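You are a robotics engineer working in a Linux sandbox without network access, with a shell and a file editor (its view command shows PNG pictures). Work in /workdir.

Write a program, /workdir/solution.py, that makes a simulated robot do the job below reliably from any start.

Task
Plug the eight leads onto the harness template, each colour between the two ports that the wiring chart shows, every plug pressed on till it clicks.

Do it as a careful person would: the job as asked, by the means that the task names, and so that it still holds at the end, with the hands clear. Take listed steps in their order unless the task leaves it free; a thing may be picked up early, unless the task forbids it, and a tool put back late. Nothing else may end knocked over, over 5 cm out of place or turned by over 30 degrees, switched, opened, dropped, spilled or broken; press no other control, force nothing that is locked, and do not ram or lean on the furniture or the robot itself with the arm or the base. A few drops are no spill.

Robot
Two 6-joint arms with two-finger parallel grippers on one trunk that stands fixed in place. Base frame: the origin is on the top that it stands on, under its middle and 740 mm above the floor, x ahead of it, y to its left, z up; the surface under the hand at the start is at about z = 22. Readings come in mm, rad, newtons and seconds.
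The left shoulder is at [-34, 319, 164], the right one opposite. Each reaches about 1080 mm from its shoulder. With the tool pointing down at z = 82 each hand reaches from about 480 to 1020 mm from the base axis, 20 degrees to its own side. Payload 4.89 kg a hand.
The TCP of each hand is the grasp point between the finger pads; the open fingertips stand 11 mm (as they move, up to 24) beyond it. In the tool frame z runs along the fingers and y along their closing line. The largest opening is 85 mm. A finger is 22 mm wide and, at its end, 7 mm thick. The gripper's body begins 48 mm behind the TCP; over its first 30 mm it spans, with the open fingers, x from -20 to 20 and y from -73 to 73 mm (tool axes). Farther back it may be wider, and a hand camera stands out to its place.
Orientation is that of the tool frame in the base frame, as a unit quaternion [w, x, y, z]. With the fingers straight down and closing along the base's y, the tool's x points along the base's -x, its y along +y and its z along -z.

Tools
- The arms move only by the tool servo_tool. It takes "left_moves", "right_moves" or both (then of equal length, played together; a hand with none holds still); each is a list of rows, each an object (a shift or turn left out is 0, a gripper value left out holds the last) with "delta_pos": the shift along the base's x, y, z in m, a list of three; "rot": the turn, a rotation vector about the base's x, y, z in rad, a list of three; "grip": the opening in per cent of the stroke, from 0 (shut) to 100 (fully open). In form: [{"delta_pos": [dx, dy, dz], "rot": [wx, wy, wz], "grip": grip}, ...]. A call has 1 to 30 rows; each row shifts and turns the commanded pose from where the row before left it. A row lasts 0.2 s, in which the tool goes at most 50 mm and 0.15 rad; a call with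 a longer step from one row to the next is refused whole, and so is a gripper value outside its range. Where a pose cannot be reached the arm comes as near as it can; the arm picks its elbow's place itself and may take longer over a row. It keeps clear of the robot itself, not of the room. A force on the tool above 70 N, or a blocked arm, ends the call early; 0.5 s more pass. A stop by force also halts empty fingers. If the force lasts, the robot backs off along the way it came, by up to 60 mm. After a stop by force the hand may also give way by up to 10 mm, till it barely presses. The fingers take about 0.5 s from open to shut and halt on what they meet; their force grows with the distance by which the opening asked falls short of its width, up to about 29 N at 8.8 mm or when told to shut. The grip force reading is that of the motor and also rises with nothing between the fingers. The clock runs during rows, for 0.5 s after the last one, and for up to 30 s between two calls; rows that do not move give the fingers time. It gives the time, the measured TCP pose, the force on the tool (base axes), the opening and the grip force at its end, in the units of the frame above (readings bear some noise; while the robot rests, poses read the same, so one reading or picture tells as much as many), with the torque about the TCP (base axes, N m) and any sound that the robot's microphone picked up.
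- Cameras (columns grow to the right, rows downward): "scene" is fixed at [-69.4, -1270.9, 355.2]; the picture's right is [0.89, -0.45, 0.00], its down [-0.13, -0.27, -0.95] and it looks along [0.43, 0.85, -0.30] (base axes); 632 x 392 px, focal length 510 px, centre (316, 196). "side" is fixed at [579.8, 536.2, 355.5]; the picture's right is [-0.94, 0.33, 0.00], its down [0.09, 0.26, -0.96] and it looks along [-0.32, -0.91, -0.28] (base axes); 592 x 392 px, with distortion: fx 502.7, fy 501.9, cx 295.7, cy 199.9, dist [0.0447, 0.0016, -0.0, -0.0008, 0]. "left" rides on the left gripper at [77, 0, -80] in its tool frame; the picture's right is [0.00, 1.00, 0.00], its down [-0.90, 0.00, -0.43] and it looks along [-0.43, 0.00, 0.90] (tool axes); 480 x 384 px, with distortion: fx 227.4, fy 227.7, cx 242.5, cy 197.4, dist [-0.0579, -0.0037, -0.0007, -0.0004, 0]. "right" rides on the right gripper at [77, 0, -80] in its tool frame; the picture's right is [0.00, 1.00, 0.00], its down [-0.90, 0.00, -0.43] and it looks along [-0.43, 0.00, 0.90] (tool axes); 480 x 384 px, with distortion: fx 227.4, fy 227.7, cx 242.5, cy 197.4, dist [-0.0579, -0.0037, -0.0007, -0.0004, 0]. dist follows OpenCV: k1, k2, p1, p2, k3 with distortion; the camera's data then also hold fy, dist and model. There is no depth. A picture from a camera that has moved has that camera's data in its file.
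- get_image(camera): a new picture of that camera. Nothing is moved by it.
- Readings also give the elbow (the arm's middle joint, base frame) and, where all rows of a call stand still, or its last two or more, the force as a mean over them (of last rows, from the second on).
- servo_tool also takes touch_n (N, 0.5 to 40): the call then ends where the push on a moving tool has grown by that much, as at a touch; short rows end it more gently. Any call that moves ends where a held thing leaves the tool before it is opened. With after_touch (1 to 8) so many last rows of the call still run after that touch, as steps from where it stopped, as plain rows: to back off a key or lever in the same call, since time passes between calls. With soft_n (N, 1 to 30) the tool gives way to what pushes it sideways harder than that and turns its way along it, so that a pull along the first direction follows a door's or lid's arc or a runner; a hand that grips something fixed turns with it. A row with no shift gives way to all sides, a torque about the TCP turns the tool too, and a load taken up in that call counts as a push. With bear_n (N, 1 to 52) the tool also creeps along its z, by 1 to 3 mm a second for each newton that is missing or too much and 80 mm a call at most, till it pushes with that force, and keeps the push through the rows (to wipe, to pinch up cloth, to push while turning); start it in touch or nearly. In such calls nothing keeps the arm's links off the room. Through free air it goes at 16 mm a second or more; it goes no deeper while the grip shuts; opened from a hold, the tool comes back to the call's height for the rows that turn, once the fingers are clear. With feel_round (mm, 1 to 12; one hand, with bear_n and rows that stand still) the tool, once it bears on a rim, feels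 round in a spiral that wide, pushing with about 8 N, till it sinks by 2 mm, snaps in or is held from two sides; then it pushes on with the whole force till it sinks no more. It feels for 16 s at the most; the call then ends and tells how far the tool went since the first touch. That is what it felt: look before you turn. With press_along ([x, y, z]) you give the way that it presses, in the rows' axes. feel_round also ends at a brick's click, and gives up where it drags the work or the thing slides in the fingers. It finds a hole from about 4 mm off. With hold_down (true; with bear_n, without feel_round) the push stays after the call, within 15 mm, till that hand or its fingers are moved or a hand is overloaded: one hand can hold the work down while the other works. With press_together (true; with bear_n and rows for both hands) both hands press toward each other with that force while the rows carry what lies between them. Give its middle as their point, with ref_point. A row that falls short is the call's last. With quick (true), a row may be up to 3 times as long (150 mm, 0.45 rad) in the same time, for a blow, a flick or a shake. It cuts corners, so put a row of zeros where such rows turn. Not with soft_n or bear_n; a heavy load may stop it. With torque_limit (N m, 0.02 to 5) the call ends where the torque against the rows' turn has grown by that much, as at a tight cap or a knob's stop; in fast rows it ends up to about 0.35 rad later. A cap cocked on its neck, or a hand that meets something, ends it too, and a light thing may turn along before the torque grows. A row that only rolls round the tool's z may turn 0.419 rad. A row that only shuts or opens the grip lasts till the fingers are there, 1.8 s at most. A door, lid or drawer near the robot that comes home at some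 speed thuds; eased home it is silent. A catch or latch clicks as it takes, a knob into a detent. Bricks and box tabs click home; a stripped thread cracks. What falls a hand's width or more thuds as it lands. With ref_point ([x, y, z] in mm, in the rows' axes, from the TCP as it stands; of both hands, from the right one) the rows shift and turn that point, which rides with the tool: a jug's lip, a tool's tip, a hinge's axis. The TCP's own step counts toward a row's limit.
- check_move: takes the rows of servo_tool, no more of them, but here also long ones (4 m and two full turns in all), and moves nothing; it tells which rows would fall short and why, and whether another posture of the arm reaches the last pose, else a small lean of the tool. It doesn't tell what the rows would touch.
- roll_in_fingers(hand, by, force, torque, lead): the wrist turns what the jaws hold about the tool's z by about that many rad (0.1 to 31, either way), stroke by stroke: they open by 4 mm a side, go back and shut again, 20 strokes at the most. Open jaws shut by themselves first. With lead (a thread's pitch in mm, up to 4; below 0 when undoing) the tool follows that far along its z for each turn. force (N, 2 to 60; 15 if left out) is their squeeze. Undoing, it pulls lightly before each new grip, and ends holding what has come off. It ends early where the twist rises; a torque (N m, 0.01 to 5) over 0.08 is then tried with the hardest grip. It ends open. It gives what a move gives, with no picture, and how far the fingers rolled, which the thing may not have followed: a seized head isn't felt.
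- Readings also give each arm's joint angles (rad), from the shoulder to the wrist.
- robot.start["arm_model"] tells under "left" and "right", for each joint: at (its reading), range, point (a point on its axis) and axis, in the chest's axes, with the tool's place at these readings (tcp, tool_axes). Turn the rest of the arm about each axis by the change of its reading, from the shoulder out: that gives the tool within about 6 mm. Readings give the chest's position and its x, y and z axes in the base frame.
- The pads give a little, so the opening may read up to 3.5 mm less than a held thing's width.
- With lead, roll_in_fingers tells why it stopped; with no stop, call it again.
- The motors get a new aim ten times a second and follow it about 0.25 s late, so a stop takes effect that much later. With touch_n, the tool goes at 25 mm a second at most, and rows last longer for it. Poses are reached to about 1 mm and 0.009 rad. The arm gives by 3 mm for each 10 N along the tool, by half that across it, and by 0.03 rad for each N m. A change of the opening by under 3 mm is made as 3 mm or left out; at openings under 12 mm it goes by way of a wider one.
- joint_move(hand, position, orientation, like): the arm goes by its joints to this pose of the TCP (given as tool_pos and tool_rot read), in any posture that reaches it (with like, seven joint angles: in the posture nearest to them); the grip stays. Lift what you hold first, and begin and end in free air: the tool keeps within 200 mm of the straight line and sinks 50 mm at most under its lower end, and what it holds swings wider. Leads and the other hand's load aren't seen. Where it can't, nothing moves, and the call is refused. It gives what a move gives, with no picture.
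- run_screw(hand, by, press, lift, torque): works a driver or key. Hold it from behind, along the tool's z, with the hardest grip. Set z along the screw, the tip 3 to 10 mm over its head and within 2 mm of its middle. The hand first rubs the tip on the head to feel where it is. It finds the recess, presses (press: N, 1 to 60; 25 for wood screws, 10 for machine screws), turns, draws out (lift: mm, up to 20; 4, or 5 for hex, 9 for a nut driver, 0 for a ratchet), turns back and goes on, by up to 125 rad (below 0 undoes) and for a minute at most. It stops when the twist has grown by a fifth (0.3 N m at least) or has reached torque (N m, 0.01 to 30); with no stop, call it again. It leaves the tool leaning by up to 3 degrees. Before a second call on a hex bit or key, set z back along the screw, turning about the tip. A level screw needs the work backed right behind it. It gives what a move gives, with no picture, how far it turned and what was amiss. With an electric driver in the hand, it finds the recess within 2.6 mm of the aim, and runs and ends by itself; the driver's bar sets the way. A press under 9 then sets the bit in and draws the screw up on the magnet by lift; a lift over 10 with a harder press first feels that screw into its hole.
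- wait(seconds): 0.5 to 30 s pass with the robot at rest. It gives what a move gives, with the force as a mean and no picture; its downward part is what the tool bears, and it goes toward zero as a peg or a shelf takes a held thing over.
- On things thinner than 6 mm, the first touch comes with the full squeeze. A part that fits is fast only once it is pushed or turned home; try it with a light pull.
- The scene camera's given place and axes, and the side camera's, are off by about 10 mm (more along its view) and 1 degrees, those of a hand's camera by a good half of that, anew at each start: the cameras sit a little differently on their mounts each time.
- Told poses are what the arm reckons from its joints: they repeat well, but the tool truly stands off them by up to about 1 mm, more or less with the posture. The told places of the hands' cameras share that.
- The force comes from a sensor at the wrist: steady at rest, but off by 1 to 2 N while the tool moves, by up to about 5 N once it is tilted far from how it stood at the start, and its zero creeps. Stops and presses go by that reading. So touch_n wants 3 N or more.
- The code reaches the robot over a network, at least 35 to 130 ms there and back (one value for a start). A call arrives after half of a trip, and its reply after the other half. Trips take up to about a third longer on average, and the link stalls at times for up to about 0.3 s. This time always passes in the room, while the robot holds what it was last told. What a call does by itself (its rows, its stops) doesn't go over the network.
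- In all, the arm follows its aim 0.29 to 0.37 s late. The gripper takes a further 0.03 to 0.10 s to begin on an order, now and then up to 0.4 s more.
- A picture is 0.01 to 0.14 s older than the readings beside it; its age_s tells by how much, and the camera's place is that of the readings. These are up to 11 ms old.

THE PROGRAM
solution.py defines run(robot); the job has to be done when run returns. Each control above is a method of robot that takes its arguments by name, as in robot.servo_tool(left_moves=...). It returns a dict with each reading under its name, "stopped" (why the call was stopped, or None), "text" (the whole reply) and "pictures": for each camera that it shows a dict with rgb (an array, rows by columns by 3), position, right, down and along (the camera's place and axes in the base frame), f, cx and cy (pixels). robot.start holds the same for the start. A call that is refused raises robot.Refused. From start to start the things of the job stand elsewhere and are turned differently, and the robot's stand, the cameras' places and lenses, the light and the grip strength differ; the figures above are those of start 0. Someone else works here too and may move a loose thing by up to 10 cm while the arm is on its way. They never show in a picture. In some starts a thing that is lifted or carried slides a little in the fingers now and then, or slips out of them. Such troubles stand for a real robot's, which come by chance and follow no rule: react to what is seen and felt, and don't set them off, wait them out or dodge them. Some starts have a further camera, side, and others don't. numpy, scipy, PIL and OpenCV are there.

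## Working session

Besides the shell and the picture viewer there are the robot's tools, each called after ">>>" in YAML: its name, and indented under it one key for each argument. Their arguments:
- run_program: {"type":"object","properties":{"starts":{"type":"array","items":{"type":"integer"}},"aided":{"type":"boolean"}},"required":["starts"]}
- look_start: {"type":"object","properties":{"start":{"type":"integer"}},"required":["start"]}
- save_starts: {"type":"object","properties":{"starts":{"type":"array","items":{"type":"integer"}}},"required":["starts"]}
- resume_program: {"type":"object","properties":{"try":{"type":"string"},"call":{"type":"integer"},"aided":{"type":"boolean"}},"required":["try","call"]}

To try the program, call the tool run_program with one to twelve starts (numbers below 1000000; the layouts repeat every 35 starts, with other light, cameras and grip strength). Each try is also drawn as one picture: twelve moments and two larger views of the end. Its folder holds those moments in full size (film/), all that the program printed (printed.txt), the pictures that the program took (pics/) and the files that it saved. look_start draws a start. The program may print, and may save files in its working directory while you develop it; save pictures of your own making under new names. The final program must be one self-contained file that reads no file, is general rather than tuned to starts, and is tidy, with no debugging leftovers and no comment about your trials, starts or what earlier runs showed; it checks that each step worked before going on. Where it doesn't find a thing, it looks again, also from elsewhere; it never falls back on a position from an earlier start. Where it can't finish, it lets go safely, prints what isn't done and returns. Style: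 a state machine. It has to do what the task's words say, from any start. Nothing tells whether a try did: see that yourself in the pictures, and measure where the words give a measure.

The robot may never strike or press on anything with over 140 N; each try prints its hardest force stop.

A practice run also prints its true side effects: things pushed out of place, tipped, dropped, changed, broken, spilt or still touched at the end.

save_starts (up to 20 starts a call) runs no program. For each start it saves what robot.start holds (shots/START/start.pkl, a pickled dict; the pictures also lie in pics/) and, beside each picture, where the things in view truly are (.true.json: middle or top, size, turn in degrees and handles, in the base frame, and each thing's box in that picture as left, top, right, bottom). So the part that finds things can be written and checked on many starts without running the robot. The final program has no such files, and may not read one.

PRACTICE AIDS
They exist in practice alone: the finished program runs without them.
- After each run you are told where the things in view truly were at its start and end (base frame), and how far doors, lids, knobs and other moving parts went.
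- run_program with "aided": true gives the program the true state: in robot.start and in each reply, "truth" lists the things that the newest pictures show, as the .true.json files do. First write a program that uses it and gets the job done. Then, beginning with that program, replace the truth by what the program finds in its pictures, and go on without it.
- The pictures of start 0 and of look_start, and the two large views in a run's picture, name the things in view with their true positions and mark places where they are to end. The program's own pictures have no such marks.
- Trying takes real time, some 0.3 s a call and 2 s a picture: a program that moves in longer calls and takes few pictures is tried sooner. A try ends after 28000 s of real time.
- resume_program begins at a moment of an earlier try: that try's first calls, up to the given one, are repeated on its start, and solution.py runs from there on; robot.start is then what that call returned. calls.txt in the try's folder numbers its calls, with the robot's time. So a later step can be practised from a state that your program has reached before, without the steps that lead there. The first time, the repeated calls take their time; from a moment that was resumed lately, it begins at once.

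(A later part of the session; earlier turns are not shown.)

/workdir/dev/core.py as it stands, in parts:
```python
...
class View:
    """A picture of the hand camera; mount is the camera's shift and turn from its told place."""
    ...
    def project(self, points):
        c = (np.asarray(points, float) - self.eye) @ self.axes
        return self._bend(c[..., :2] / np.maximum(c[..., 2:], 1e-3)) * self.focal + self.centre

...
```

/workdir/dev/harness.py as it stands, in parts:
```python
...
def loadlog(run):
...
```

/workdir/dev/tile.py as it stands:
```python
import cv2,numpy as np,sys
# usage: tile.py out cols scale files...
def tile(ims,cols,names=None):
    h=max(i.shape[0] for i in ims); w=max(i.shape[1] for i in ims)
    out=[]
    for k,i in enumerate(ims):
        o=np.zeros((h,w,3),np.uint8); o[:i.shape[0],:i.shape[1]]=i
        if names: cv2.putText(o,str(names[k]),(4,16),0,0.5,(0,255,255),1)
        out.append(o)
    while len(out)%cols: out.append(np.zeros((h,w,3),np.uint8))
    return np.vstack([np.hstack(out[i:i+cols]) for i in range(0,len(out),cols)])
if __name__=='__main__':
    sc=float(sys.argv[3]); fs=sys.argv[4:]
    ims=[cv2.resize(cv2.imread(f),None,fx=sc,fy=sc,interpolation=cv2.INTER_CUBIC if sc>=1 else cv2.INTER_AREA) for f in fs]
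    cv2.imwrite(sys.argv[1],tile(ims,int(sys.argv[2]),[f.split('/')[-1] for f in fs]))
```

```bash
cd /workdir/runs; for s in 0 2 3 12 13 18; do echo == $s; grep -B2 "^# felt" 015_start$s/trace.txt | awk '/touch_n/{t=$2} /feel_round/{d=$2-t; match($0,/bear_n.: [0-9.]+/); b=substr($0,RSTART+9,4); match($0,/F \[[^]]*\]/); f=substr($0,RSTART,RLENGTH)} /^# felt/{printf "%.1fs %s %s %s | ", d, b, f, substr($0,8,16) (($0~/snap/)?" SNAP":""); n++; if(n%3==0) print ""}'; echo; grep -h "^# top\|^# pressed" 015_start$s/trace.txt | cut -c1-60 | tr '\n' ' '; echo; done; grep -m1 "feel_round" 015_start18/trace.txt
```

```text
== 0
7.6s 17.2 F [-1.36, -0.63, 7.89] [ 1.  -1.7  5.2] | 6.1s 17.4 F [-1.7, -0.14, 8.57] [1.9 1.4 1.1] he SNAP | 6.9s 17.1 F [-0.48, -1.92, 7.68] [-0.9 -0.6  5.2] | 
8.8s 17.2 F [-0.09, -0.03, 8.79] [2.1 1.  5. ]  | 6.4s 17.0 F [0.46, -1.46, 7.85] [ 0.6 -1.4  5.1] | 7.2s 17.2 F [-1.9, -1.42, 7.88] [1.2 1.4 4.7]  | 
7.2s 5.0, F [-0.09, -0.6, 5.61] [-0.8 -0.6  7.6] | 17.9s 5.0, F [0.03, -0.98, 4.68] [1.5 0.  6.7]  | 7.0s 17.4 F [-0.78, -2.09, 8.21] [0.6 0.4 6. ]  | 
8.6s 17.1 F [-0.63, -0.03, 8.89] [-0.2 -1.6  4.8] | 9.6s 17.0 F [0.32, -1.06, 9.08] [-1.4  0.9  2.3] | 5.0s 17.0 F [-2.08, -1.14, 6.84] [ 1.  -1.5 -0.8] SNAP | 
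8.2s 17.2 F [-1.13, -1.83, 8.09] [-0.2  1.8  3.6] | 7.1s 17.0 F [0.49, -1.08, 8.45] [ 0.1 -1.2  0.5] SNAP | 9.6s 17.2 F [-0.9, -0.64, 7.93] [1.6 1.6 1.2]  | 

# top 5.04 # pressed [-5.5  1.  13.5] [-0.   0.8  0.2] heard: snap # top 5.04 # pressed [-7.4 -3.9 25.7] [-0.7 -0.4  0.2] heard: snap # top 5.14 # pressed [-6.5 -5.3 25.7] [ 0.3 -1.4 -0.1] heard: snap # top 4.54 # pressed [-7.1 -2.9 25.6] [-0.2 -0.2  0.1] heard: snap # top 4.24 # pressed [-7.4  1.1 23.6] [ 0.  -0.2  0.1] heard: snap # top 6.34 # pressed [-1.7  0.9 11.7] [ 0.7 -0.1 -0.1] heard: snap # top 4.34 # pressed [-5.9 -1.3 15.9] [-0.5  0.1  0.3] heard: snap # top 2.44 # pressed [-3.1 -0.1 16.8] [ 0.7 -0.5 -0.3] heard: snap # top 4.84 # pressed [-4.8 -0.3 13.9] [-1.4 -0.3  0.6] heard: snap # top 4.64 # pressed [ 3.7  2.9 13.8] [3.  0.9 0.2] heard: snap 
== 2
9.8s 19.8 F [0.5, 1.11, 9.18] [3.  0.5 3.1]  | 8.2s 20.0 F [-0.07, -0.69, 8.76] [0.8 1.8 0.2] he SNAP | 7.5s 20.3 F [-0.9, -0.79, 7.47] [0.3 1.3 3.1]  | 
8.0s 20.3 F [-1.29, 0.56, 10.42] [-0.7  2.   0.2] SNAP | 6.4s 20.2 F [-0.35, 1.31, 8.27] [ 0.5 -0.8  3.9] | 5.5s 19.9 F [-1.21, -0.38, 8.25] [-1.2 -1.6 -0.3] SNAP | 
9.4s 20.4 F [0.55, 0.9, 8.93] [ 2.3 -1.7  4.8] | 7.5s 20.6 F [-1.0, -0.53, 7.52] [1.3 1.7 4.2]  | 9.8s 20.3 F [0.52, 2.21, 8.51] [1.7 1.4 3. ]  | 
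7.2s 20.3 F [0.47, -0.6, 7.76] [-0.   1.8  3.9] | 9.7s 20.2 F [0.15, -0.8, 7.85] [0.7 1.7 0.9] he SNAP | 13.2s 20.3 F [0.33, 0.96, 8.55] [-3.6  1.6  3.8] | 
9.6s 20.2 F [1.04, 0.51, 8.1] [ 0.4 -1.5  0.4] SNAP | 9.5s 20.0 F [0.81, 1.0, 9.36] [1.6 1.8 4.1]  | 5.4s 20.2 F [-0.23, 0.66, 9.0] [ 1.5 -1.6  0.1] SNAP | 

# top 4.46 # pressed [-1.6  0.8 13.8] [ 0.6 -1.1  0.4] heard: snap # top 4.36 # pressed [-4.4  0.2 14.2] [-0.7 -0.9  0.5] heard: snap # top 4.86 # pressed [-8.6 -4.1 25.2] [-1.4 -1.   0.5] heard: snap # top 4.76 # pressed [-4.1  0.7 25.7] [0.6 0.3 0.4] heard: snap # top 4.06 # pressed [-3.8  3.1 14.2] [0.1 0.2 0.7] heard: snap # top 4.66 # pressed [-7.1  1.9 25.7] [ 0.2 -0.7  0.6] heard: snap # top 4.46 # pressed [-7.3  3.6 25.5] [0.3 0.6 0.3] heard: snap # top 4.96 # pressed [-7.8  3.8 25.1] [-0.4  0.5  0.2] heard: snap # top 4.96 # pressed [-3.8 -0.6 14.8] [-0.4 -0.6  1.6] heard: snap 
== 3
8.8s 19.6 F [-2.27, 1.43, 7.67] [-0.5  1.1  4.2] | 8.2s 19.3 F [-2.07, -0.78, 7.23] [0.5 1.2 5.4]  | 7.6s 19.6 F [-0.47, -0.08, 8.02] [-0.3 -0.2  0.3] SNAP | 
7.6s 19.6 F [0.12, -0.17, 8.15] [ 0.4 -0.1  3.7] | 7.4s 19.6 F [-2.69, 0.43, 7.51] [ 1.7 -0.4  4.6] | 7.7s 19.8 F [-1.14, -0.33, 8.1] [-0.3  0.3  0.3] SNAP | 
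9.1s 19.8 F [-1.9, 0.49, 7.81] [ 0.7 -0.4  4.1] | 6.8s 20.0 F [-0.56, -0.29, 7.21] [-2.5 -0.3  0.5] SNAP | 7.4s 19.8 F [-2.44, 0.85, 7.48] [-0.7  0.5  4.4] | 
7.8s 19.5 F [-2.78, 1.77, 8.49] [-0.   0.6  0.1] SNAP | 6.3s 19.9 F [-1.19, 0.63, 8.11] [-0.   0.1  2.8] | 7.2s 19.7 F [-1.96, 1.58, 7.48] [-3.  -0.  -1.7] SNAP | 

# top 4.71 # pressed [-3.4  1.8 24.6] [ 0.5  1.2 -0.3] heard: snap # top 6.31 # pressed [-7.4 -7.  24.9] [-1.3 -2.7  0. ] heard: snap # top 3.51 # pressed [-0.8  0.1 12.8] [ 0.7  0.3 -0.1] heard: snap # top 4.51 # pressed [-3.8  3.3 25.2] [ 0.1 -0.  -0.2] heard: snap # top 4.01 # pressed [-4.8 -0.8 13.6] [-0.5 -0.7  0.4] heard: snap # top 3.81 # pressed [-3.9  1.6 14.2] [ 0.1 -0.1  0.6] heard: snap # top 3.81 # pressed [-5.8  2.4 26.7] [ 0.1 -0.6 -0.1] heard: snap 
== 12
6.6s 20.8 F [-1.28, 1.94, 9.81] [ 2.8 -0.6  0.3] SNAP | 5.1s 21.1 F [-1.14, -0.01, 7.68] [1.4 0.7 4.9]  | 7.4s 20.8 F [1.31, 0.39, 9.51] [ 1.5 -0.2  4.1] | 
9.6s 21.1 F [1.81, 0.76, 9.96] [1.3 0.8 4.9]  | 6.5s 20.9 F [1.45, -0.32, 7.99] [ 0.8 -1.1  1. ] SNAP | 9.5s 20.8 F [-0.64, 1.24, 8.58] [ 0.1 -0.4  1.1] SNAP | 
7.4s 21.1 F [0.07, 0.91, 10.04] [-0.4 -1.   2.5] | 10.5s 20.8 F [0.78, 0.99, 9.51] [2.2 0.1 3. ]  | 4.8s 20.5 F [0.78, 0.46, 8.65] [ 0.2  0.5 -0.6] SNAP | 
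5.6s 20.9 F [-0.29, 1.73, 9.0] [1.7 1.  0.8] he SNAP | 9.7s 20.8 F [0.65, 0.86, 9.84] [2.2 0.7 2.6]  | 6.5s 20.8 F [0.14, 0.8, 8.67] [-0.9 -1.1  4.3] | 
4.4s 20.7 F [0.58, 0.11, 9.27] [-0.8  1.   0.1] SNAP | 7.1s 20.8 F [-0.12, -0.03, 7.99] [-0.1  0.9  4.6] | 9.7s 21.0 F [-0.61, 1.33, 8.61] [ 1.   0.6 -0.1] SNAP | 

# top 5.2 # pressed [-1.6  5.1 25.8] [ 0.1 -1.  -0.1] heard: snap # top 4.6 # pressed [-6.7 -0.6 25.9] [-0.7  0.1  0.1] heard: snap # top 5.3 # pressed [-7.8 -4.5 26.2] [-0.8 -1.4  0.2] heard: snap # top 2.7 # pressed [-6.4 -2.  16.5] [-2.2 -0.   0.2] heard: snap # top 4.0 # pressed [-2.4  0.7 15.8] [-0.2 -0.9  0.5] heard: snap # top 4.0 # pressed [-8.7  1.3 26.6] [-0.3 -0.7 -0. ] heard: snap # top 4.2 # pressed [-5.9  3.5 26.1] [ 0.6  0.2 -0. ] heard: snap # top 4.6 # pressed [-5.1  2.8 26.4] [ 0.7  0.6 -0. ] heard: snap 
== 13
6.2s 19.1 F [-0.61, -1.36, 7.66] [-0.9  1.   2.7] | 7.0s 19.3 F [-0.62, -0.77, 9.37] [-2.2  1.1  0.1] SNAP | 5.5s 19.1 F [-1.01, 0.84, 8.04] [ 1.9 -1.6  0.3] SNAP | 
10.1s 18.8 F [-0.3, 0.2, 9.41] [ 1.1 -1.   3.7] | 6.3s 19.0 F [-0.09, 0.36, 8.09] [ 2.1 -0.3  0.3] SNAP | 6.7s 19.3 F [-0.74, 0.07, 7.3] [-0.2 -0.9  4.1] | 
4.4s 18.7 F [-0.84, 1.21, 7.03] [-0.7 -1.6 -0.6] SNAP | 11.5s 19.0 F [-0.18, 0.67, 9.1] [ 1.9 -0.3  3. ] | 6.5s 19.2 F [-0.27, -0.49, 7.67] [-1.9  0.7 -0.6] SNAP | 
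7.5s 18.9 F [-1.4, -0.05, 7.86] [ 0.5 -0.3  4.3] | 7.3s 18.9 F [-1.06, -0.39, 8.0] [-0.5  0.2  5.1] | 5.3s 19.0 F [-1.51, 0.96, 7.47] [ 0.9 -0.3  0.9] SNAP | 
6.7s 18.9 F [-1.33, 0.05, 7.64] [0.3 0.8 4.8]  | 5.7s 19.2 F [-1.25, 0.64, 7.75] [-2.3  0.9  0.9] SNAP | 6.7s 19.3 F [-1.0, 0.46, 7.15] [-0.6  0.2  4.9] | 
7.2s 19.3 F [-1.05, -0.7, 9.44] [ 3.  -0.7  0.4] SNAP | 
# top 4.47 # pressed [-5.3 -2.4 25.7] [ 0.3 -0.3 -0.3] heard: snap # top 3.57 # pressed [-0.6  1.5 14.4] [ 0.4 -0.6  1.3] heard: snap # top 5.27 # pressed [-7.5 -1.  25.9] [-0.  -0.7 -0.1] heard: snap # top 4.17 # pressed [-2.7  1.6 14. ] [ 0.3 -1.2  0.8] heard: snap # top 4.77 # pressed [-9.7 -0.1 25.4] [-1.   0.1 -0.2] heard: snap # top 4.67 # pressed [-6.5 -0.1 25.4] [ 0.2  0.2 -0. ] heard: snap # top 4.57 # pressed [-4.1 -2.  24.7] [ 0.1  0.5 -0.2] heard: snap # top 4.27 # pressed [-2.5 -0.1 14.1] [ 0.3 -0.4  1.1] heard: snap 
== 18
9.6s 23.3 F [0.22, 0.38, 8.5] [2.6 0.6 6.2]  | 8.3s 23.4 F [-1.75, -0.92, 9.51] [1.7 1.9 0.2] he SNAP | 11.1s 23.5 F [-0.03, -0.21, 10.38] [ 0.8 -1.3  3. ] | 
8.4s 23.1 F [-1.79, -0.53, 8.13] [ 0.4 -1.1  1.2] SNAP | 6.6s 23.4 F [-1.1, -0.14, 8.86] [ 0.8 -1.3  3.5] | 7.0s 23.0 F [-1.26, 0.69, 9.66] [ 2.9 -0.6  1. ] SNAP | 
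9.1s 23.0 F [-0.4, 1.7, 7.97] [0.2 1.2 3.5]  | 10.5s 23.2 F [0.43, -0.35, 9.57] [ 1.9 -1.5  1.7] | 6.3s 23.0 F [-1.08, -0.46, 7.25] [ 0.9 -0.5  2.9] | 
6.3s 23.2 F [-1.13, 0.97, 7.62] [ 2.  -1.2 -1.8] SNAP | 6.4s 23.5 F [-0.48, -0.04, 7.54] [-1.2  0.  -0.1] SNAP | 8.3s 23.5 F [-1.15, 0.24, 8.97] [ 0.4 -0.2  3.5] | 
6.8s 23.0 F [-1.24, 1.41, 8.21] [ 1.8 -1.9 -0.8] SNAP | 8.1s 23.1 F [-1.78, -0.46, 9.38] [-1.9  0.6  7.3] | 10.2s 23.1 F [-0.48, 0.45, 10.57] [-1.3  0.7  6.5] | 

# top 5.55 # pressed [-10.9  -1.6  49.9] [ 1.1 -0.8  4.4]  # top 4.75 # pressed [-5.1 -2.5 16. ] [ 0.  -0.7  1.9] heard: snap # top 4.25 # pressed [-3.9  5.8 26.3] [0.4 0.3 0.1] heard: snap # top 4.75 # pressed [-4.2  2.  25.8] [0.4 0.8 0.1] heard: snap # top 4.15 # pressed [-3.  -2.1 14.3] [ 1.1 -1.5  1.5] heard: snap # top 5.15 # pressed [-11.7  -1.4  28.4] [-1.  -0.8  0.1] heard: snap # top 4.65 # pressed [-6.2  1.9 13.9] [-0.3 -0.2  1.5] heard: snap # top 5.35 # pressed [ 3.5  8.1 25.5] [3.3 0.7 0.6] heard: snap 
81 166.0 3 {'bear_n': 23.34, 'feel_round': 4, 'press_along': [0, 0, -1]} [355.8, -310.7, 61.6] F [0.22, 0.38, 8.5] M [0.01, -0.07, 0.03] op 15.6 38.7 stopped in row 3 (right hand): it sank and bears again, or is held from two sides ['the right tool went since the first touch: [3.4, 2.2, -6.0]']
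```

```bash
cd /workdir/dev; python - <<'E'
import cv2
from harness import loadlog
from tile import tile
L,P=loadlog('../runs/015_start18')
ims=[cv2.resize(P[n]['rgb'][170:270,195:295,::-1],None,fx=4.5,fy=4.5,interpolation=cv2.INTER_CUBIC) for n in (79,82,92)]
cv2.imwrite('a.png',tile(ims,3))
for n in (69,79,82,92): print([t for t in P[n]['truth'] if t['name']=='blue plug'])
print([e[2] for e in L if e[0]=='cal'])
E
```

```text
[{'name': 'blue plug', 'centre': [279.0, -634.0, 10.0], 'size': [22.0, 16.0, 20.0], 'yaw': 30.0, 'tilt': 0, 'foot_top_z': [0.0, 20.0]}, {'name': 'blue plug', 'centre': [560.0, -672.0, 10.0], 'size': [22.0, 16.0, 20.0], 'yaw': 135.0, 'tilt': 0, 'foot_top_z': [0.0, 20.0]}]
[{'name': 'blue plug', 'centre': [353.0, -313.0, 69.0], 'size': [22.0, 16.0, 20.0], 'yaw': 14.0, 'tilt': 22, 'foot_top_z': [56.0, 83.0]}, {'name': 'blue plug', 'centre': [489.0, -96.0, 10.0], 'size': [22.0, 16.0, 20.0], 'yaw': -130.0, 'tilt': 0, 'foot_top_z': [0.0, 20.0]}]
[{'name': 'blue plug', 'centre': [357.0, -312.0, 40.0], 'size': [22.0, 16.0, 20.0], 'yaw': 17.0, 'tilt': 19, 'foot_top_z': [26.0, 53.0]}, {'name': 'blue plug', 'centre': [489.0, -96.0, 10.0], 'size': [22.0, 16.0, 20.0], 'yaw': -130.0, 'tilt': 0, 'foot_top_z': [0.0, 20.0]}]
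[{'name': 'blue plug', 'centre': [355.0, -312.0, 39.0], 'size': [22.0, 16.0, 20.0], 'yaw': 16.0, 'tilt': 11, 'foot_top_z': [27.0, 51.0]}, {'name': 'blue plug', 'centre': [489.0, -96.0, 10.0], 'size': [22.0, 16.0, 20.0], 'yaw': -130.0, 'tilt': 0, 'foot_top_z': [0.0, 20.0]}]
[(array([ 372.6, -385.2,   22.2,   -0. ]), array([-2.7, -1.2,  2.1, -0. ,  0. , -0. ]), array([1. , 1. , 0.9], dtype=float32))]
```

View /workdir/dev/a.png

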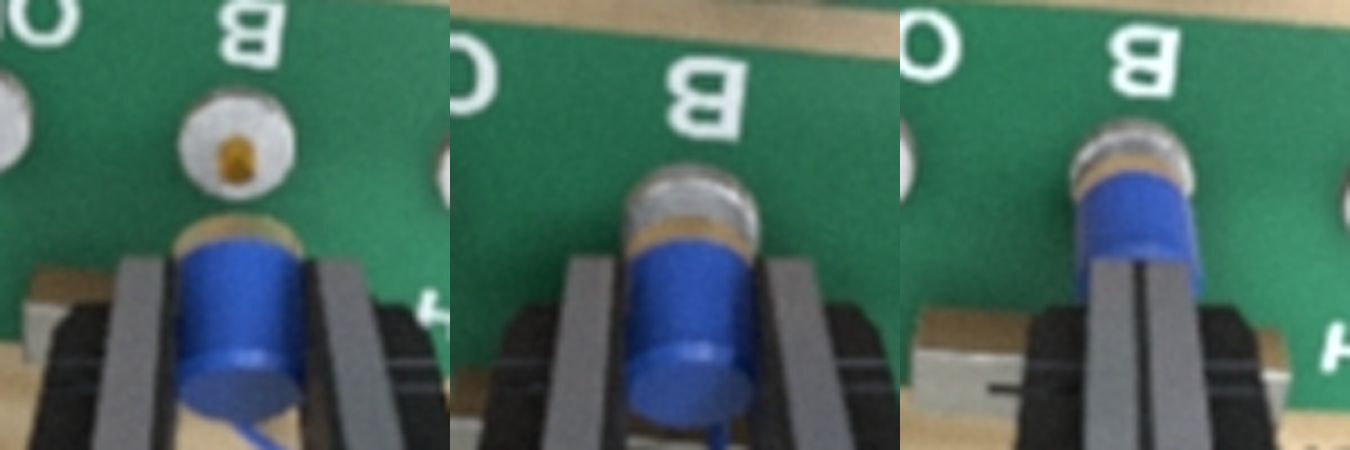

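```bash
cd /workdir/dev; cat > pv.py <<'E'
import sys,cv2,numpy as np
from harness import loadlog
from tile import tile
# usage: pv.py run:n,n,n run:n ... (nearest picture at or after n)
ims=[]
for a in sys.argv[1:]:
    run,ns=a.split(':'); L,P=loadlog('../runs/'+run)
    for n in ns.split(','):
        n=min([k for k in P.order if k>=int(n)] or [P.order[-1]]); im=P[n]['rgb'][:,:,::-1].copy()
        cv2.putText(im,f'{run[4:]} {n}',(3,14),0,0.5,(0,255,255),1); ims.append(im)
cv2.imwrite('a.png',tile(ims,3))
E
cd ../runs; sed -n "165,222p" 015_start18/trace.txt | grep "^#\|touch\| 1  " | cut -c1-200; echo; sed -n "235,290p" 015_start3/trace.txt | grep "^#" | cut -c1-200; sed -n "262,275p" 015_start3/trace.txt | cut -c1-100
```

```text
# felt [1.7 1.9 0.2] heard: snap
# snap felt 119
120 244.0 1  [351.6, -229.6, 57.2] F [-0.46, 0.31, 0.58] M [-0.01, -0.1, 0.03] op 26.0 0.0  
# == PRESS white
# == CHOOSE white
# options white-1:-99.1 red-1:1.5 purple+1:2.0 green+1:3.5 blue+1:4.1 yellow+1:4.8
# == LOCATE white
# exam white [304.9 -79.4  11. ] [304.8 -79.1   8.9] t90 top40 stub-50/5 m0.91 [(107, 90), (109, 90), (135, 90)]
# plan white grasp [305.6 -78.5  11.5  39.9  64.8] op 36.0 beta -25.0 stub -95.41 cost 5.91
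# == PICK white
131 259.3 8 {'touch_n': 6} [321.6, -64.2, 22.1] F [-1.7, 0.5, 6.5] M [0.27, -0.61, 0.12] op 36.5 0.1  
132 260.7 1  [322.0, -64.3, 22.6] F [-0.77, -0.1, 6.81] M [0.23, -0.61, 0.17] op 16.0 39.3  
# snap gripped 133
134 263.4 2 {'touch_n': 7} [326.0, -68.5, 63.5] F [-1.3, 0.7, 3.6] M [0.26, -0.53, 0.09] op 16.0 39.0  
# == SET_ASIDE white
# setting [279.9 -93.6  13.   70.5 -25. ] from (array([304.8, -79.1,   8.9]), array([ 342. , -119.5,    0. ]))
135 266.8 12 {'touch_n': 7} [276.2, -102.6, 60.6] F [0.5, 0.3, -0.6] M [-0.04, 0.07, 0.06] op 16.0 39.0  
136 269.5 9 {'touch_n': 3} [276.1, -102.7, 37.5] F [-0.2, -0.4, 0.3] M [-0.01, -0.02, 0.04] op 16.0 38.7 stopped in row 9 (right hand): TOUCH 
# set at 2.56
# snap set 137
138 270.9 1  [276.1, -102.7, 37.5] F [-0.1, -0.39, 0.09] M [0.03, 0.02, 0.06] op 36.5 0.0  
# == CHOOSE white
# options white-1:-98.1 red-1:1.5 purple+1:2.2 green+1:3.6 blue+1:4.6 yellow+1:4.8
# == LOCATE white
# !! LOCATE white no plug of that colour can be got at
# == RECOVER white
# snap trouble 156

# exam yellow [ 192.6 -812.8   11. ] [ 192.4 -813.2   11.7] t0 top-97 stub79/0 m0.95 [(77, 0), (280, 89), (296, 89)]
# plan yellow grasp [ 192.4 -813.2    4.7 -101.1    0.5] op 30.0 beta 0.0 stub 180.0 cost 0.1 port switch m yaw -162.46 astray -12.0 cost 0.75 spot [454.5 -82.5   0. ]
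# == PICK yellow
# snap gripped 171
# == LAY_OUT yellow
# layout 1 6 44.0
# snap peeled 174
# snap hanging 177
# snap dragged 180
# == PLUG_IN yellow
# snap hover 182
# felt [-0.3 -0.2  0.3] heard: snap
# snap felt 185
# == PRESS yellow
# == CHOOSE yellow
# options yellow+1:-95.7 blue+1:0.6 purple+1:2.1 green+1:3.2 red-1:3.4 green-1:10.3
# == LOCATE yellow
# !! LOCATE yellow no plug of that colour can be got at
# == RECOVER yellow
183 338.9 5 {'touch_n': 5} [352.6, -270.8, 68.5] F [-0.4, -0.2, 0.2] M [0.02, -0.06, 0.01] op 16.0 3
184 346.5 3 {'bear_n': 19.62, 'feel_round': 4, 'press_along': [0, 0, -1]} [352.3, -271.1, 56.3] F [-
# felt [-0.3 -0.2  0.3] heard: snap
185 pic
# snap felt 185
186 347.7 1  [351.9, -271.2, 57.2] F [0.44, 0.12, -0.27] M [-0.03, 0.05, 0.02] op 26.1 0.0  
187 349.1 3  [351.7, -271.0, 89.5] F [-0.2, 0.1, -0.7] M [-0.02, -0.03, 0.0] op 26.1 0.0  
# == PRESS yellow
# == CHOOSE yellow
# options yellow+1:-95.7 blue+1:0.6 purple+1:2.1 green+1:3.2 red-1:3.4 green-1:10.3
# == LOCATE yellow
188 351.1 6  [415.4, -138.4, 113.1] F [0.2, -0.7, -0.5] M [0.1, 0.01, 0.01] op 85.0 0.1  
189 pic
190 355.5 17  [574.3, -60.5, 174.3] F [-1.4, 0.2, -0.6] M [0.01, -0.19, 0.0] op 85.0 0.0  
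```

```bash
cd /workdir/dev; python pv.py 015_start18:133,137,140 015_start3:177,180,189; python - <<'E'
from harness import loadlog
for r,n,c in (('18',141,'white'),('3',189,'yellow')):
    L,P=loadlog('../runs/015_start'+r); n=min(k for k in P.order if k>=n); print([t for t in P[n]['truth'] if t['name']==c+' plug'])
E
```

```text
[{'name': 'white plug', 'centre': [352.0, -226.0, 37.0], 'size': [22.0, 16.0, 20.0], 'yaw': 77.0, 'tilt': 1, 'foot_top_z': [27.0, 47.0]}, {'name': 'white plug', 'centre': [283.0, -89.0, 10.0], 'size': [22.0, 16.0, 20.0], 'yaw': -44.0, 'tilt': 0, 'foot_top_z': [0.0, 20.0]}]
[{'name': 'yellow plug', 'centre': [354.0, -270.0, 37.0], 'size': [22.0, 16.0, 20.0], 'yaw': 18.0, 'tilt': 4, 'foot_top_z': [26.0, 48.0]}, {'name': 'yellow plug', 'centre': [431.0, -143.0, 10.0], 'size': [22.0, 16.0, 20.0], 'yaw': 112.0, 'tilt': 180, 'foot_top_z': [0.0, 20.0]}]
```

View /workdir/dev/a.png

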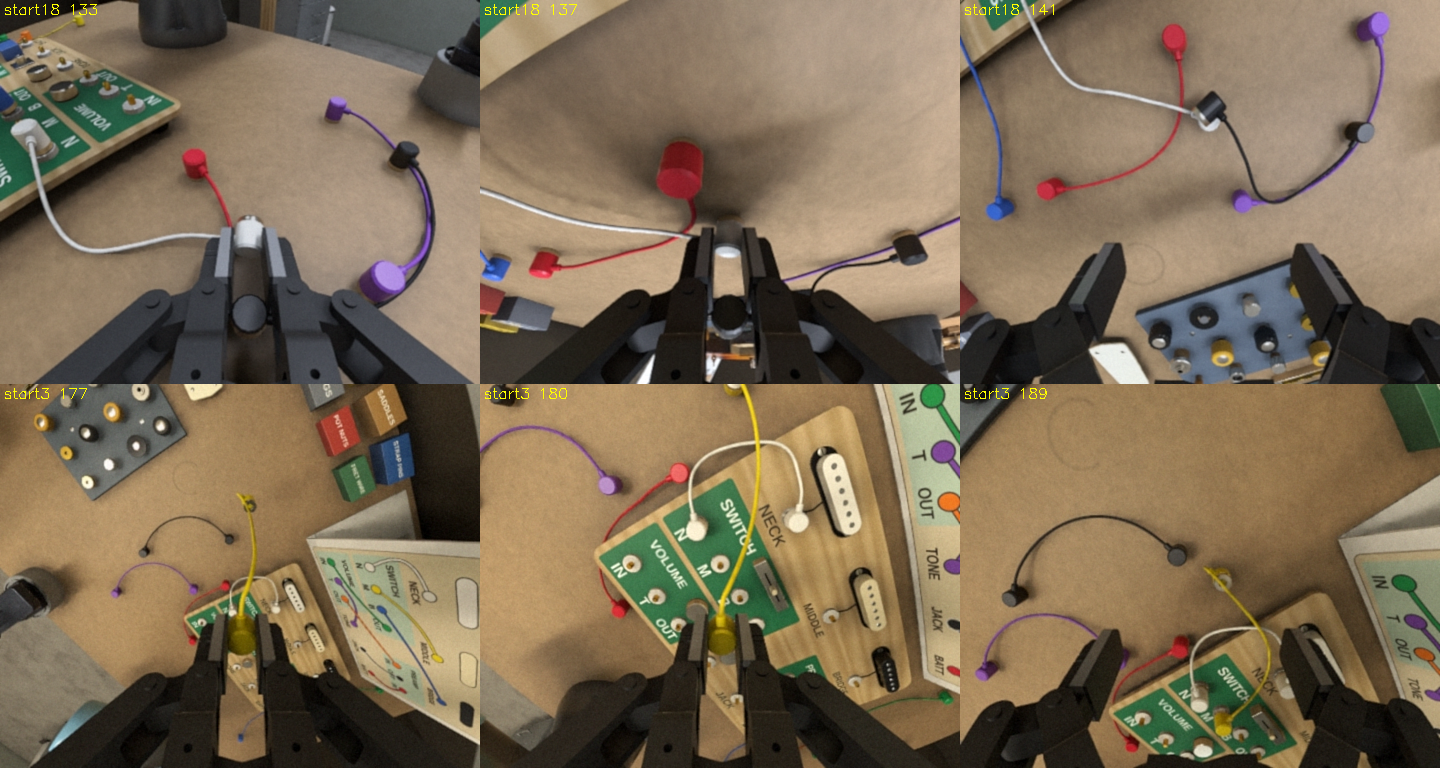

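```bash
cd /workdir/dev; cat > zv.py <<'E'
import sys,cv2,numpy as np,core
from harness import loadlog
from tile import tile
# usage: zv.py half run:x,y,z:n,n,n
half=float(sys.argv[1]); ims=[]
for a in sys.argv[2:]:
    run,p,ns=a.split(':'); L,P=loadlog('../runs/'+run); p=np.array(p.split(','),float)
    mount=[e[2][1] for e in L if e[0]=='cal'][0]
    for n in ns.split(','):
        n=min([k for k in P.order if k>=int(n)] or [P.order[-1]]); v=core.View(P[n],mount)
        c=v.project(p); r=half*227/np.linalg.norm(p-v.eye); s=150/r
        im=cv2.warpAffine(P[n]['rgb'][:,:,::-1].copy(),np.array([[s,0,150-s*c[0]],[0,s,150-s*c[1]]]),(300,300),flags=cv2.INTER_CUBIC)
        cv2.putText(im,f'{run[4:]} {n}',(3,14),0,0.5,(0,255,255),1); ims.append(im)
cv2.imwrite('a.png',tile(ims,5))
E
grep -n "exam yellow\|exam red.*t1[678]\|exam orange" ../runs/015_start[32]/trace.txt | cut -c1-170; python - <<'E'
from harness import loadlog
for r in '32':
    L,P=loadlog('../runs/015_start'+r)
    print([(e[2][0],e[2][1].round(),e[2][2]) for e in L if e[0]=='exam' and e[2][0] in('yellow','red','orange')])
    print([(e[2][0],e[2][1]) for e in L if e[0]=='whole' and e[2][0] in('yellow',)])
E
```

```text
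../runs/015_start2/trace.txt:601:# exam orange [ 194.5 -580.7   11. ] [ 194.8 -581.2   11.1] t0 top123 stub9/0 m0.93 [(109, 0), (284, 90), (351, 90)]
../runs/015_start2/trace.txt:652:# exam orange [ 318.1 -684.2   11. ] [ 318.5 -684.6   11.7] t0 top-112 stub48/0 m0.95 [(82, 0), (301, 90), (336, 91)]
../runs/015_start2/trace.txt:688:# exam orange [ 281.2 -658.7   11. ] [ 281.1 -658.2   11.6] t0 top128 stub14/0 m0.95 [(80, 0), (295, 89), (318, 89)]
../runs/015_start2/trace.txt:724:# exam orange [ 319.9 -680.9   11. ] [ 319.2 -680.9   11.6] t0 top-152 stub47/0 m0.95 [(77, 0), (303, 89), (318, 89)]
../runs/015_start2/trace.txt:760:# exam orange [ 307.2 -643.2   11. ] [ 306.5 -642.8   11.5] t0 top-174 stub10/0 m0.95 [(82, 0), (290, 89), (323, 89)]
../runs/015_start2/trace.txt:1064:# exam yellow [ 275.4 -806.6   11. ] [ 275.9 -805.6    8. ] t91 top-169 stub-79/10 m0.75 [(498, 91), (593, 1), (597, 91)]
../runs/015_start2/trace.txt:1071:# exam yellow [ 166.6 -781.9   11. ] [ 167.7 -782.2   11.4] t0 top-151 stub61/0 m0.95 [(84, 0), (302, 90), (385, 88)]
../runs/015_start2/trace.txt:1130:# exam yellow [ 430.2 -147.6   11. ] [ 433.1 -156.5    9.5] t171 top126 stub-75/-9 m0.48 [(667, 171), (934, 90), (949, 89)]
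../runs/015_start3/trace.txt:236:# exam yellow [ 192.6 -812.8   11. ] [ 192.4 -813.2   11.7] t0 top-97 stub79/0 m0.95 [(77, 0), (280, 89), (296, 89)]
../runs/015_start3/trace.txt:760:# exam red [ 423.2 -673.3   11. ] [ 431.5 -671.1    9. ] t178 top-25 stub105/-2 m0.60 [(311, 178), (1002, 90), (1062, 90)]
../runs/015_start3/trace.txt:799:# exam red [ 409.9 -698.9   11. ] [ 418.  -696.7    8.8] t178 top-108 stub82/-2 m0.65 [(320, 178), (1161, 90), (1177, 90)]
../runs/015_start3/trace.txt:838:# exam red [ 410.7 -705.2   11. ] [ 416.5 -703.5    9.6] t168 top-142 stub-87/7 m0.33 [(559, 168), (1143, 90), (1152, 90)]
../runs/015_start3/trace.txt:857:# exam orange [ 251.3 -675.3   11. ] [ 251.5 -675.9   11.3] t0 top-176 stub10/0 m0.95 [(79, 0), (286, 89), (348, 91)]
../runs/015_start3/trace.txt:1203:# exam orange [ 349.5 -182.4   11. ] [ 346.7 -200.7   29.6] t90 top-165 stub106/85 m0.53 [(643, 90), (663, 91), (723, 91)]
../runs/015_start3/trace.txt:1221:# exam orange [ 346.7 -200.7   29.6] [ 346.6 -200.9   30.8] t91 top-167 stub105/74 m0.65 [(465, 91), (489, 110), (518, 90)]
[('red', array([ 358., -177.,   11.]), [57, 59, 61]), ('yellow', array([ 193., -813.,   11.]), [163, 165, 167]), ('red', array([ 221., -268.,   11.]), [450, 452, 454]), ('red', array([ 361., -182.,   11.]), [456, 458, 460]), ('red', array([ 326., -183.,   11.]), [474, 476, 478]), ('red', array([ 423., -673.,   11.]), [515, 517, 519]), ('red', array([ 410., -699.,   11.]), [543, 545, 547]), ('red', array([ 411., -705.,   11.]), [571, 573, 575]), ('orange', array([ 251., -675.,   11.]), [582, 584, 586]), ('orange', array([ 349., -182.,   11.]), [807, 809, 811]), ('orange', array([ 347., -201.,   30.]), [818, 820, 822])]
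[('yellow', [47])]
[('red', array([ 183., -245.,   11.]), [59, 61, 63]), ('red', array([ 322., -701.,   11.]), [90, 92, 94]), ('orange', array([ 194., -581.,   11.]), [393, 395, 397]), ('orange', array([ 318., -684.,   11.]), [425, 427, 429]), ('orange', array([ 281., -659.,   11.]), [446, 448, 450]), ('orange', array([ 320., -681.,   11.]), [467, 469, 471]), ('orange', array([ 307., -643.,   11.]), [488, 490, 492]), ('yellow', array([ 275., -807.,   11.]), [680, 682, 684]), ('yellow', array([ 167., -782.,   11.]), [686, 688, 690]), ('yellow', array([ 430., -148.,   11.]), [728, 730, 732])]
[('yellow', [47]), ('yellow', [298]), ('yellow', [389]), ('yellow', [523]), ('yellow', [612]), ('yellow', [676])]
```

```bash
cd /workdir/dev; python zv.py 45 015_start2:276,-806,8:676,680,682,684 015_start3:338,-760,8:47 015_start2:433,-156,10:728,730,732 015_start3:431,-143,10:189 015_start3:431,-671,10:512,515,517,519 015_start3:347,-200,25:807,809
```

```text
(no output)
```

View /workdir/dev/a.png

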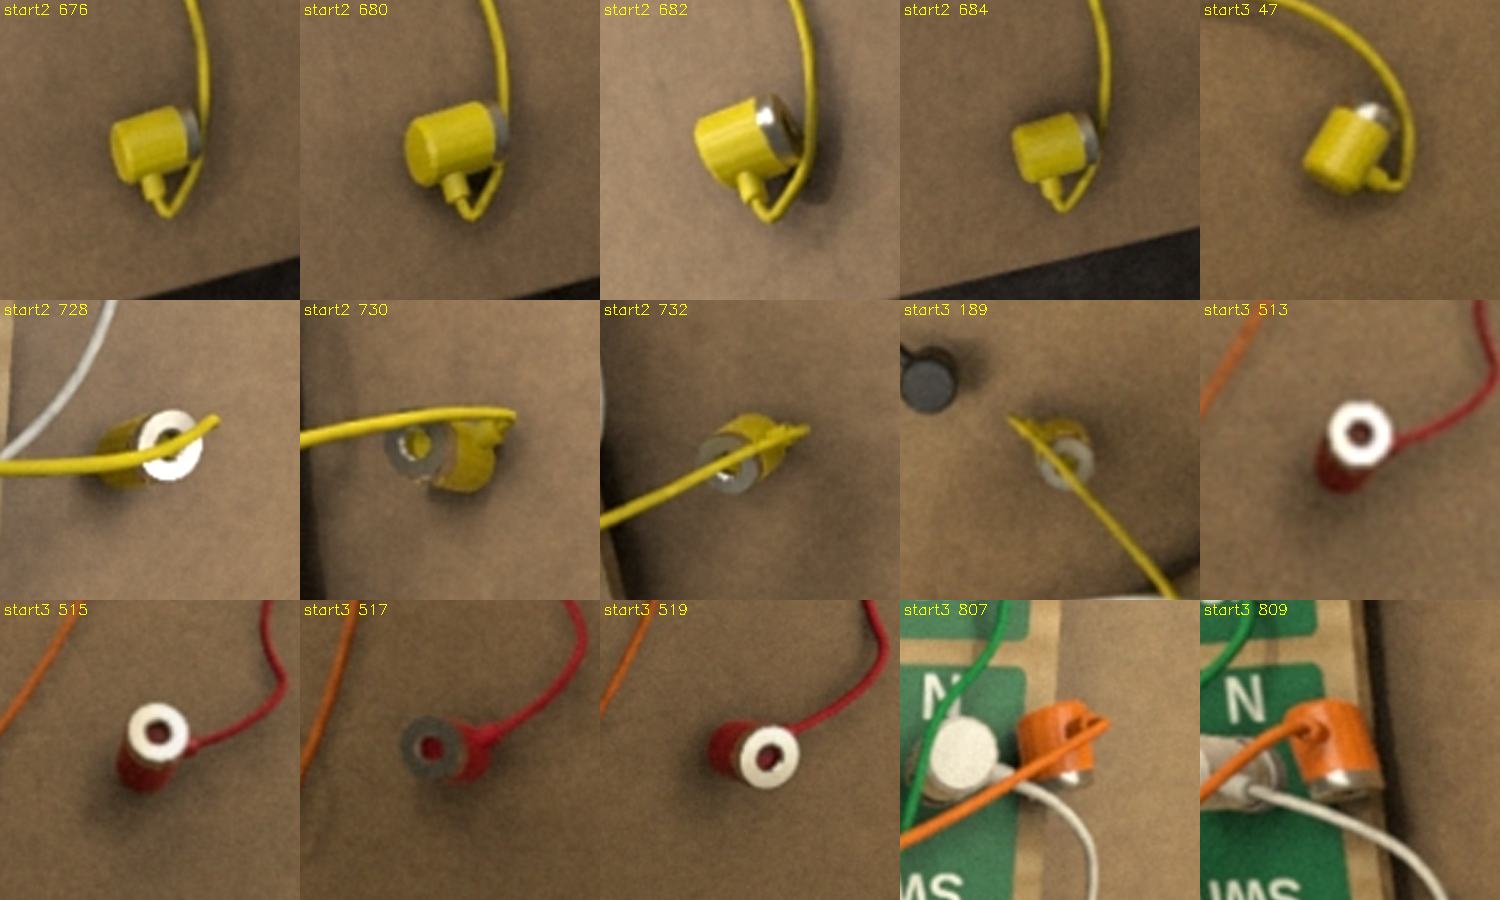

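```bash
cd /workdir/runs; g(){ sed -n "$(( $2-$3 )),$(( $2+2 ))p" 015_start$1/trace.txt | grep "^# [peslx!]\|touch" | cut -c1-170; echo; }; g 0 750 14; g 0 881 12; g 12 336 10; g 12 343 4;  g 12 616 12; g 12 652 12; g 3 878 14; g 3 987 12; g 3 1124 12; grep -n -B10 -A2 "blue the cord is caught" 015_start7/trace.txt | grep "# [peslx!]\|touch" | cut -c1-170
```

```text
# exam yellow [ 424.5 -128.8   11. ] [ 424.3 -128.4   11.3] t0 top140 stub24/0 m0.87 [(201, 0), (398, 90), (430, 90)]
# plan yellow grasp [ 424.3 -128.3    4.8   24.    -0.2] op 30.0 beta 0.0 stub -0.0 cost 0.2 port switch m yaw 17.71 astray -12.0 cost 0.85 spot [452.4 -80.8   0. ]
483 876.3 8 {'touch_n': 6} [424.1, -128.6, 28.6] F [-1.2, -0.4, 1.0] M [0.06, -0.17, 0.02] op 29.7 0.0  ['stops so far: 1, the hardest at 70 N']
# snap gripped 485
486 879.7 2 {'touch_n': 7} [426.3, -134.1, 70.7] F [-1.1, 0.0, 0.2] M [0.01, -0.15, 0.0] op 15.8 29.4  ['stops so far: 1, the hardest at 70 N']
# layout 1 6 44.0
487 887.7 6 {'touch_n': 7} [428.3, -142.0, 244.7] F [-1.0, -4.1, -2.3] M [0.0, 0.06, -0.06] op 15.8 28.9 stopped in row 5 (right hand): TOUCH ['stops so far: 1, the harde
# !! LAY_OUT yellow the cord is caught

# exam red [ 360.6 -583.    11. ] [ 360.  -581.8    8.3] t92 top-84 stub5/10 m0.69 [(494, 92), (621, 1), (707, 89)]
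# plan red grasp [ 360.2 -582.4   11.5  -74.2   62.3] op 36.0 beta -30.0 stub 100.37 cost 9.3
567 1012.6 8 {'touch_n': 6} [366.6, -602.8, 22.9] F [-0.8, -0.9, -0.5] M [0.09, 0.0, -0.07] op 36.3 0.0  ['stops so far: 1, the hardest at 70 N']
# snap gripped 569
570 1015.0 2 {'touch_n': 7} [366.7, -604.9, 25.0] F [-0.4, -3.9, -1.1] M [0.17, 0.04, -0.01] op 16.5 28.6 stopped in row 1 (right hand): TOUCH ['stops so far: 1, the hard
# !! PICK red the cord is caught

# exam blue [ 427.3 -191.1   11. ] [ 429.4 -188.9   10.5] t89 top-169 stub-78/54 m0.67 [(430, 89), (461, 90), (493, 1)]
# plan blue grasp [ 428.2 -183.     6.2  -79.1  -20. ] op 36.0 beta -20 stub 1.01 cost 4.2
233 429.0 7 {'touch_n': 6} [426.8, -175.3, 29.2] F [1.2, 0.4, 2.3] M [-0.07, 0.14, -0.04] op 36.5 0.0  
# snap gripped 235
236 431.2 2 {'touch_n': 7} [426.6, -175.1, 31.0] F [0.8, 0.5, 1.2] M [-0.03, 0.14, -0.04] op 20.1 35.2 stopped in row 1 (right hand): TOUCH 
# !! PICK blue the cord is caught

# snap trouble 237
# setting [ 416.3 -123.     6.2  -79.4  -20. ] from (array([ 429.4, -188.9,   10.5]), array([ 440.7, -242.7,   10.5]))
238 432.8 2 {'touch_n': 7} [425.4, -165.8, 35.1] F [1.0, -0.3, 1.3] M [0.01, 0.15, -0.05] op 20.1 34.2 stopped in row 1 (right hand): TOUCH 
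# !! SET_ASIDE blue the cord is caught

# exam black [ 340.  -663.7   11. ] [ 340.3 -663.6   11.1] t91 top-92 stub-1/-68 m0.84 [(271, 91), (287, 91), (335, 89)]
# plan black grasp [ 340.6 -657.3   11.6  -92.3   65.5] op 30.0 beta -25.0 stub 22.23 cost 1.81 port jack yaw -174.48 astray -25.0 cost 3.0 spot None
413 739.6 7 {'touch_n': 6} [339.8, -678.6, 21.9] F [-4.1, 1.8, 0.2] M [-0.07, -0.21, -0.51] op 30.0 0.0  
# snap gripped 415
416 743.0 2 {'touch_n': 7} [340.6, -673.4, 63.9] F [-3.7, 2.1, -0.4] M [-0.04, -0.2, -0.48] op 16.3 34.6  
417 752.5 25 {'touch_n': 7} [303.6, -505.7, 170.4] F [2.4, -0.3, 0.9] M [0.06, 0.28, -0.07] op 16.3 35.1 stopped in row 20 (right hand): TOUCH 
# !! BRING black the cord is caught

# exam black [ 337.8 -655.7   11. ] [ 338.3 -655.3    7.9] t89 top-102 stub168/-15 m0.85 [(237, 89), (308, 90), (388, 89)]
# plan black grasp [ 338.2 -655.8   11.5 -101.6   64.5] op 36.0 beta -25.0 stub -75.37 cost 5.91
433 781.9 8 {'touch_n': 6} [333.4, -677.4, 22.6] F [-4.2, 2.2, 0.1] M [-0.09, -0.24, -0.57] op 36.1 0.0  
# snap gripped 435
436 785.5 2 {'touch_n': 7} [328.8, -673.0, 64.2] F [-4.3, 2.5, -0.8] M [-0.02, -0.26, -0.61] op 16.3 34.5  
# setting [ 376.7 -652.6   12.5 -131.6  -25. ] from (array([ 338.3, -655.3,    7.9]), array([ 300. , -617.5,    0. ]))
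437 789.2 12 {'touch_n': 7} [381.7, -645.1, 60.3] F [2.2, 0.1, 1.4] M [0.04, 0.26, -0.08] op 16.3 34.5 stopped in row 12 (right hand): TOUCH 
# !! SET_ASIDE black the cord is caught

# snap gripped 590
591 1063.0 2 {'touch_n': 7} [257.1, -675.5, 71.0] F [-0.1, 0.4, -0.5] M [-0.05, -0.03, -0.03] op 16.0 32.8  
# layout 1 6 64.0
592 1078.4 9 {'touch_n': 7} [448.1, -772.9, 360.7] F [-0.5, 0.4, -0.4] M [-0.05, -0.07, -0.04] op 16.0 32.8  
# snap peeled 593
# !! LAY_OUT orange the rows must be a list of 1 to 30 entries
# snap trouble 595
# setting [ 324.6 -129.3    5.5   46.2    0. ] from (array([ 324.6, -177.3,    0. ]), array([ 351.9, -100.8,    0. ]))
596 1106.0 16 {'touch_n': 7} [337.4, -191.0, 83.4] F [1.8, -4.6, -1.0] M [-0.16, -0.03, -0.11] op 16.0 33.1 stopped in row 15 (right hand): TOUCH 
# !! SET_ASIDE orange the cord is caught

# exam black [ 428.3 -633.5   11. ] [ 428.4 -632.7    7.6] t90 top10 stub100/21 m0.85 [(222, 90), (222, 90), (329, 90)]
# plan black grasp [ 428.4 -632.7    7.6 -180.   -30.4] op 36.0 beta 60.0 stub -68.29 cost 10.38
659 1216.8 8 {'touch_n': 6} [440.9, -633.8, 28.1] F [-2.8, 2.4, 0.3] M [-0.22, -0.36, 0.11] op 35.9 0.3  
# snap gripped 661
662 1220.5 2 {'touch_n': 7} [441.1, -627.7, 70.5] F [-2.8, 1.7, -0.8] M [-0.19, -0.34, 0.07] op 15.6 32.7  
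# setting [ 404.4 -632.7   12.  -164.8   60. ] from (array([ 428.4, -632.7,    7.6]), array([ 427.5, -578.5,    0. ]))
663 1223.4 12 {'touch_n': 7} [396.4, -634.9, 58.5] F [3.2, -0.4, 0.7] M [-0.06, 0.44, 0.09] op 15.6 32.6 stopped in row 11 (right hand): TOUCH 
# !! SET_ASIDE black the cord is caught

# exam black [ 435.7 -631.8   12. ] [ 440.4 -630.     7.3] t90 top5 stub95/16 m0.84 [(257, 90), (413, 89), (441, 90)]
# plan black grasp [ 440.4 -630.     7.3 -174.9  -30. ] op 36.0 beta 60.0 stub -74.05 cost 9.04 port jack yaw 13.33 astray -130.0 cost 17.0 spot None
751 1345.2 7 {'touch_n': 6} [452.6, -629.1, 28.4] F [-2.7, 2.1, 0.3] M [-0.2, -0.38, 0.12] op 36.3 0.1  
# snap gripped 753
754 1348.8 2 {'touch_n': 7} [451.8, -623.3, 70.2] F [-2.5, 1.9, -1.3] M [-0.21, -0.26, 0.1] op 16.0 32.5  
755 1353.2 19 {'touch_n': 7} [400.9, -604.7, 132.3] F [3.4, -1.4, 0.4] M [0.07, 0.44, 0.24] op 15.6 33.0 stopped in row 12 (right hand): TOUCH 
# !! BRING black the cord is caught

493-317 540.4 7 {'touch_n': 6} [160.0, -561.1, 29.2] F [-2.2, -0.6, 2.2] M [0.1, -0.42, 0.03] op 30.1 0.0  
496-# snap gripped 319
497-320 543.9 2 {'touch_n': 7} [165.3, -557.7, 71.6] F [-1.0, 0.7, 1.0] M [-0.05, -0.21, 0.09] op 16.0 38.7  
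499-# layout 1 6 56.0
500-321 553.6 10 {'touch_n': 7} [267.8, -566.9, 258.1] F [-1.2, 0.0, -0.9] M [0.04, -0.18, 0.01] op 16.0 38.8 stopped in row 5 (right hand): TOUCH 
501:# !! LAY_OUT blue the cord is caught
```

```bash
cd /workdir/dev; python pv.py 015_start7:308,319,322 015_start12:222,235,237 015_start0:474,488,560,569 015_start3:593,597
```

```text
Traceback (most recent call last):
  File "/workdir/dev/pv.py", line 7, in <module>
    run,ns=a.split(':'); L,P=loadlog('../runs/'+run)
                             ~~~~~~~^^^^^^^^^^^^^^^^
  File "/workdir/dev/harness.py", line 51, in loadlog
    L=pickle.load(open(run+'/log.pkl','rb'))
                  ~~~~^^^^^^^^^^^^^^^^^^^^^
FileNotFoundError: [Errno 2] No such file or directory: '../runs/015_start7/log.pkl'
```

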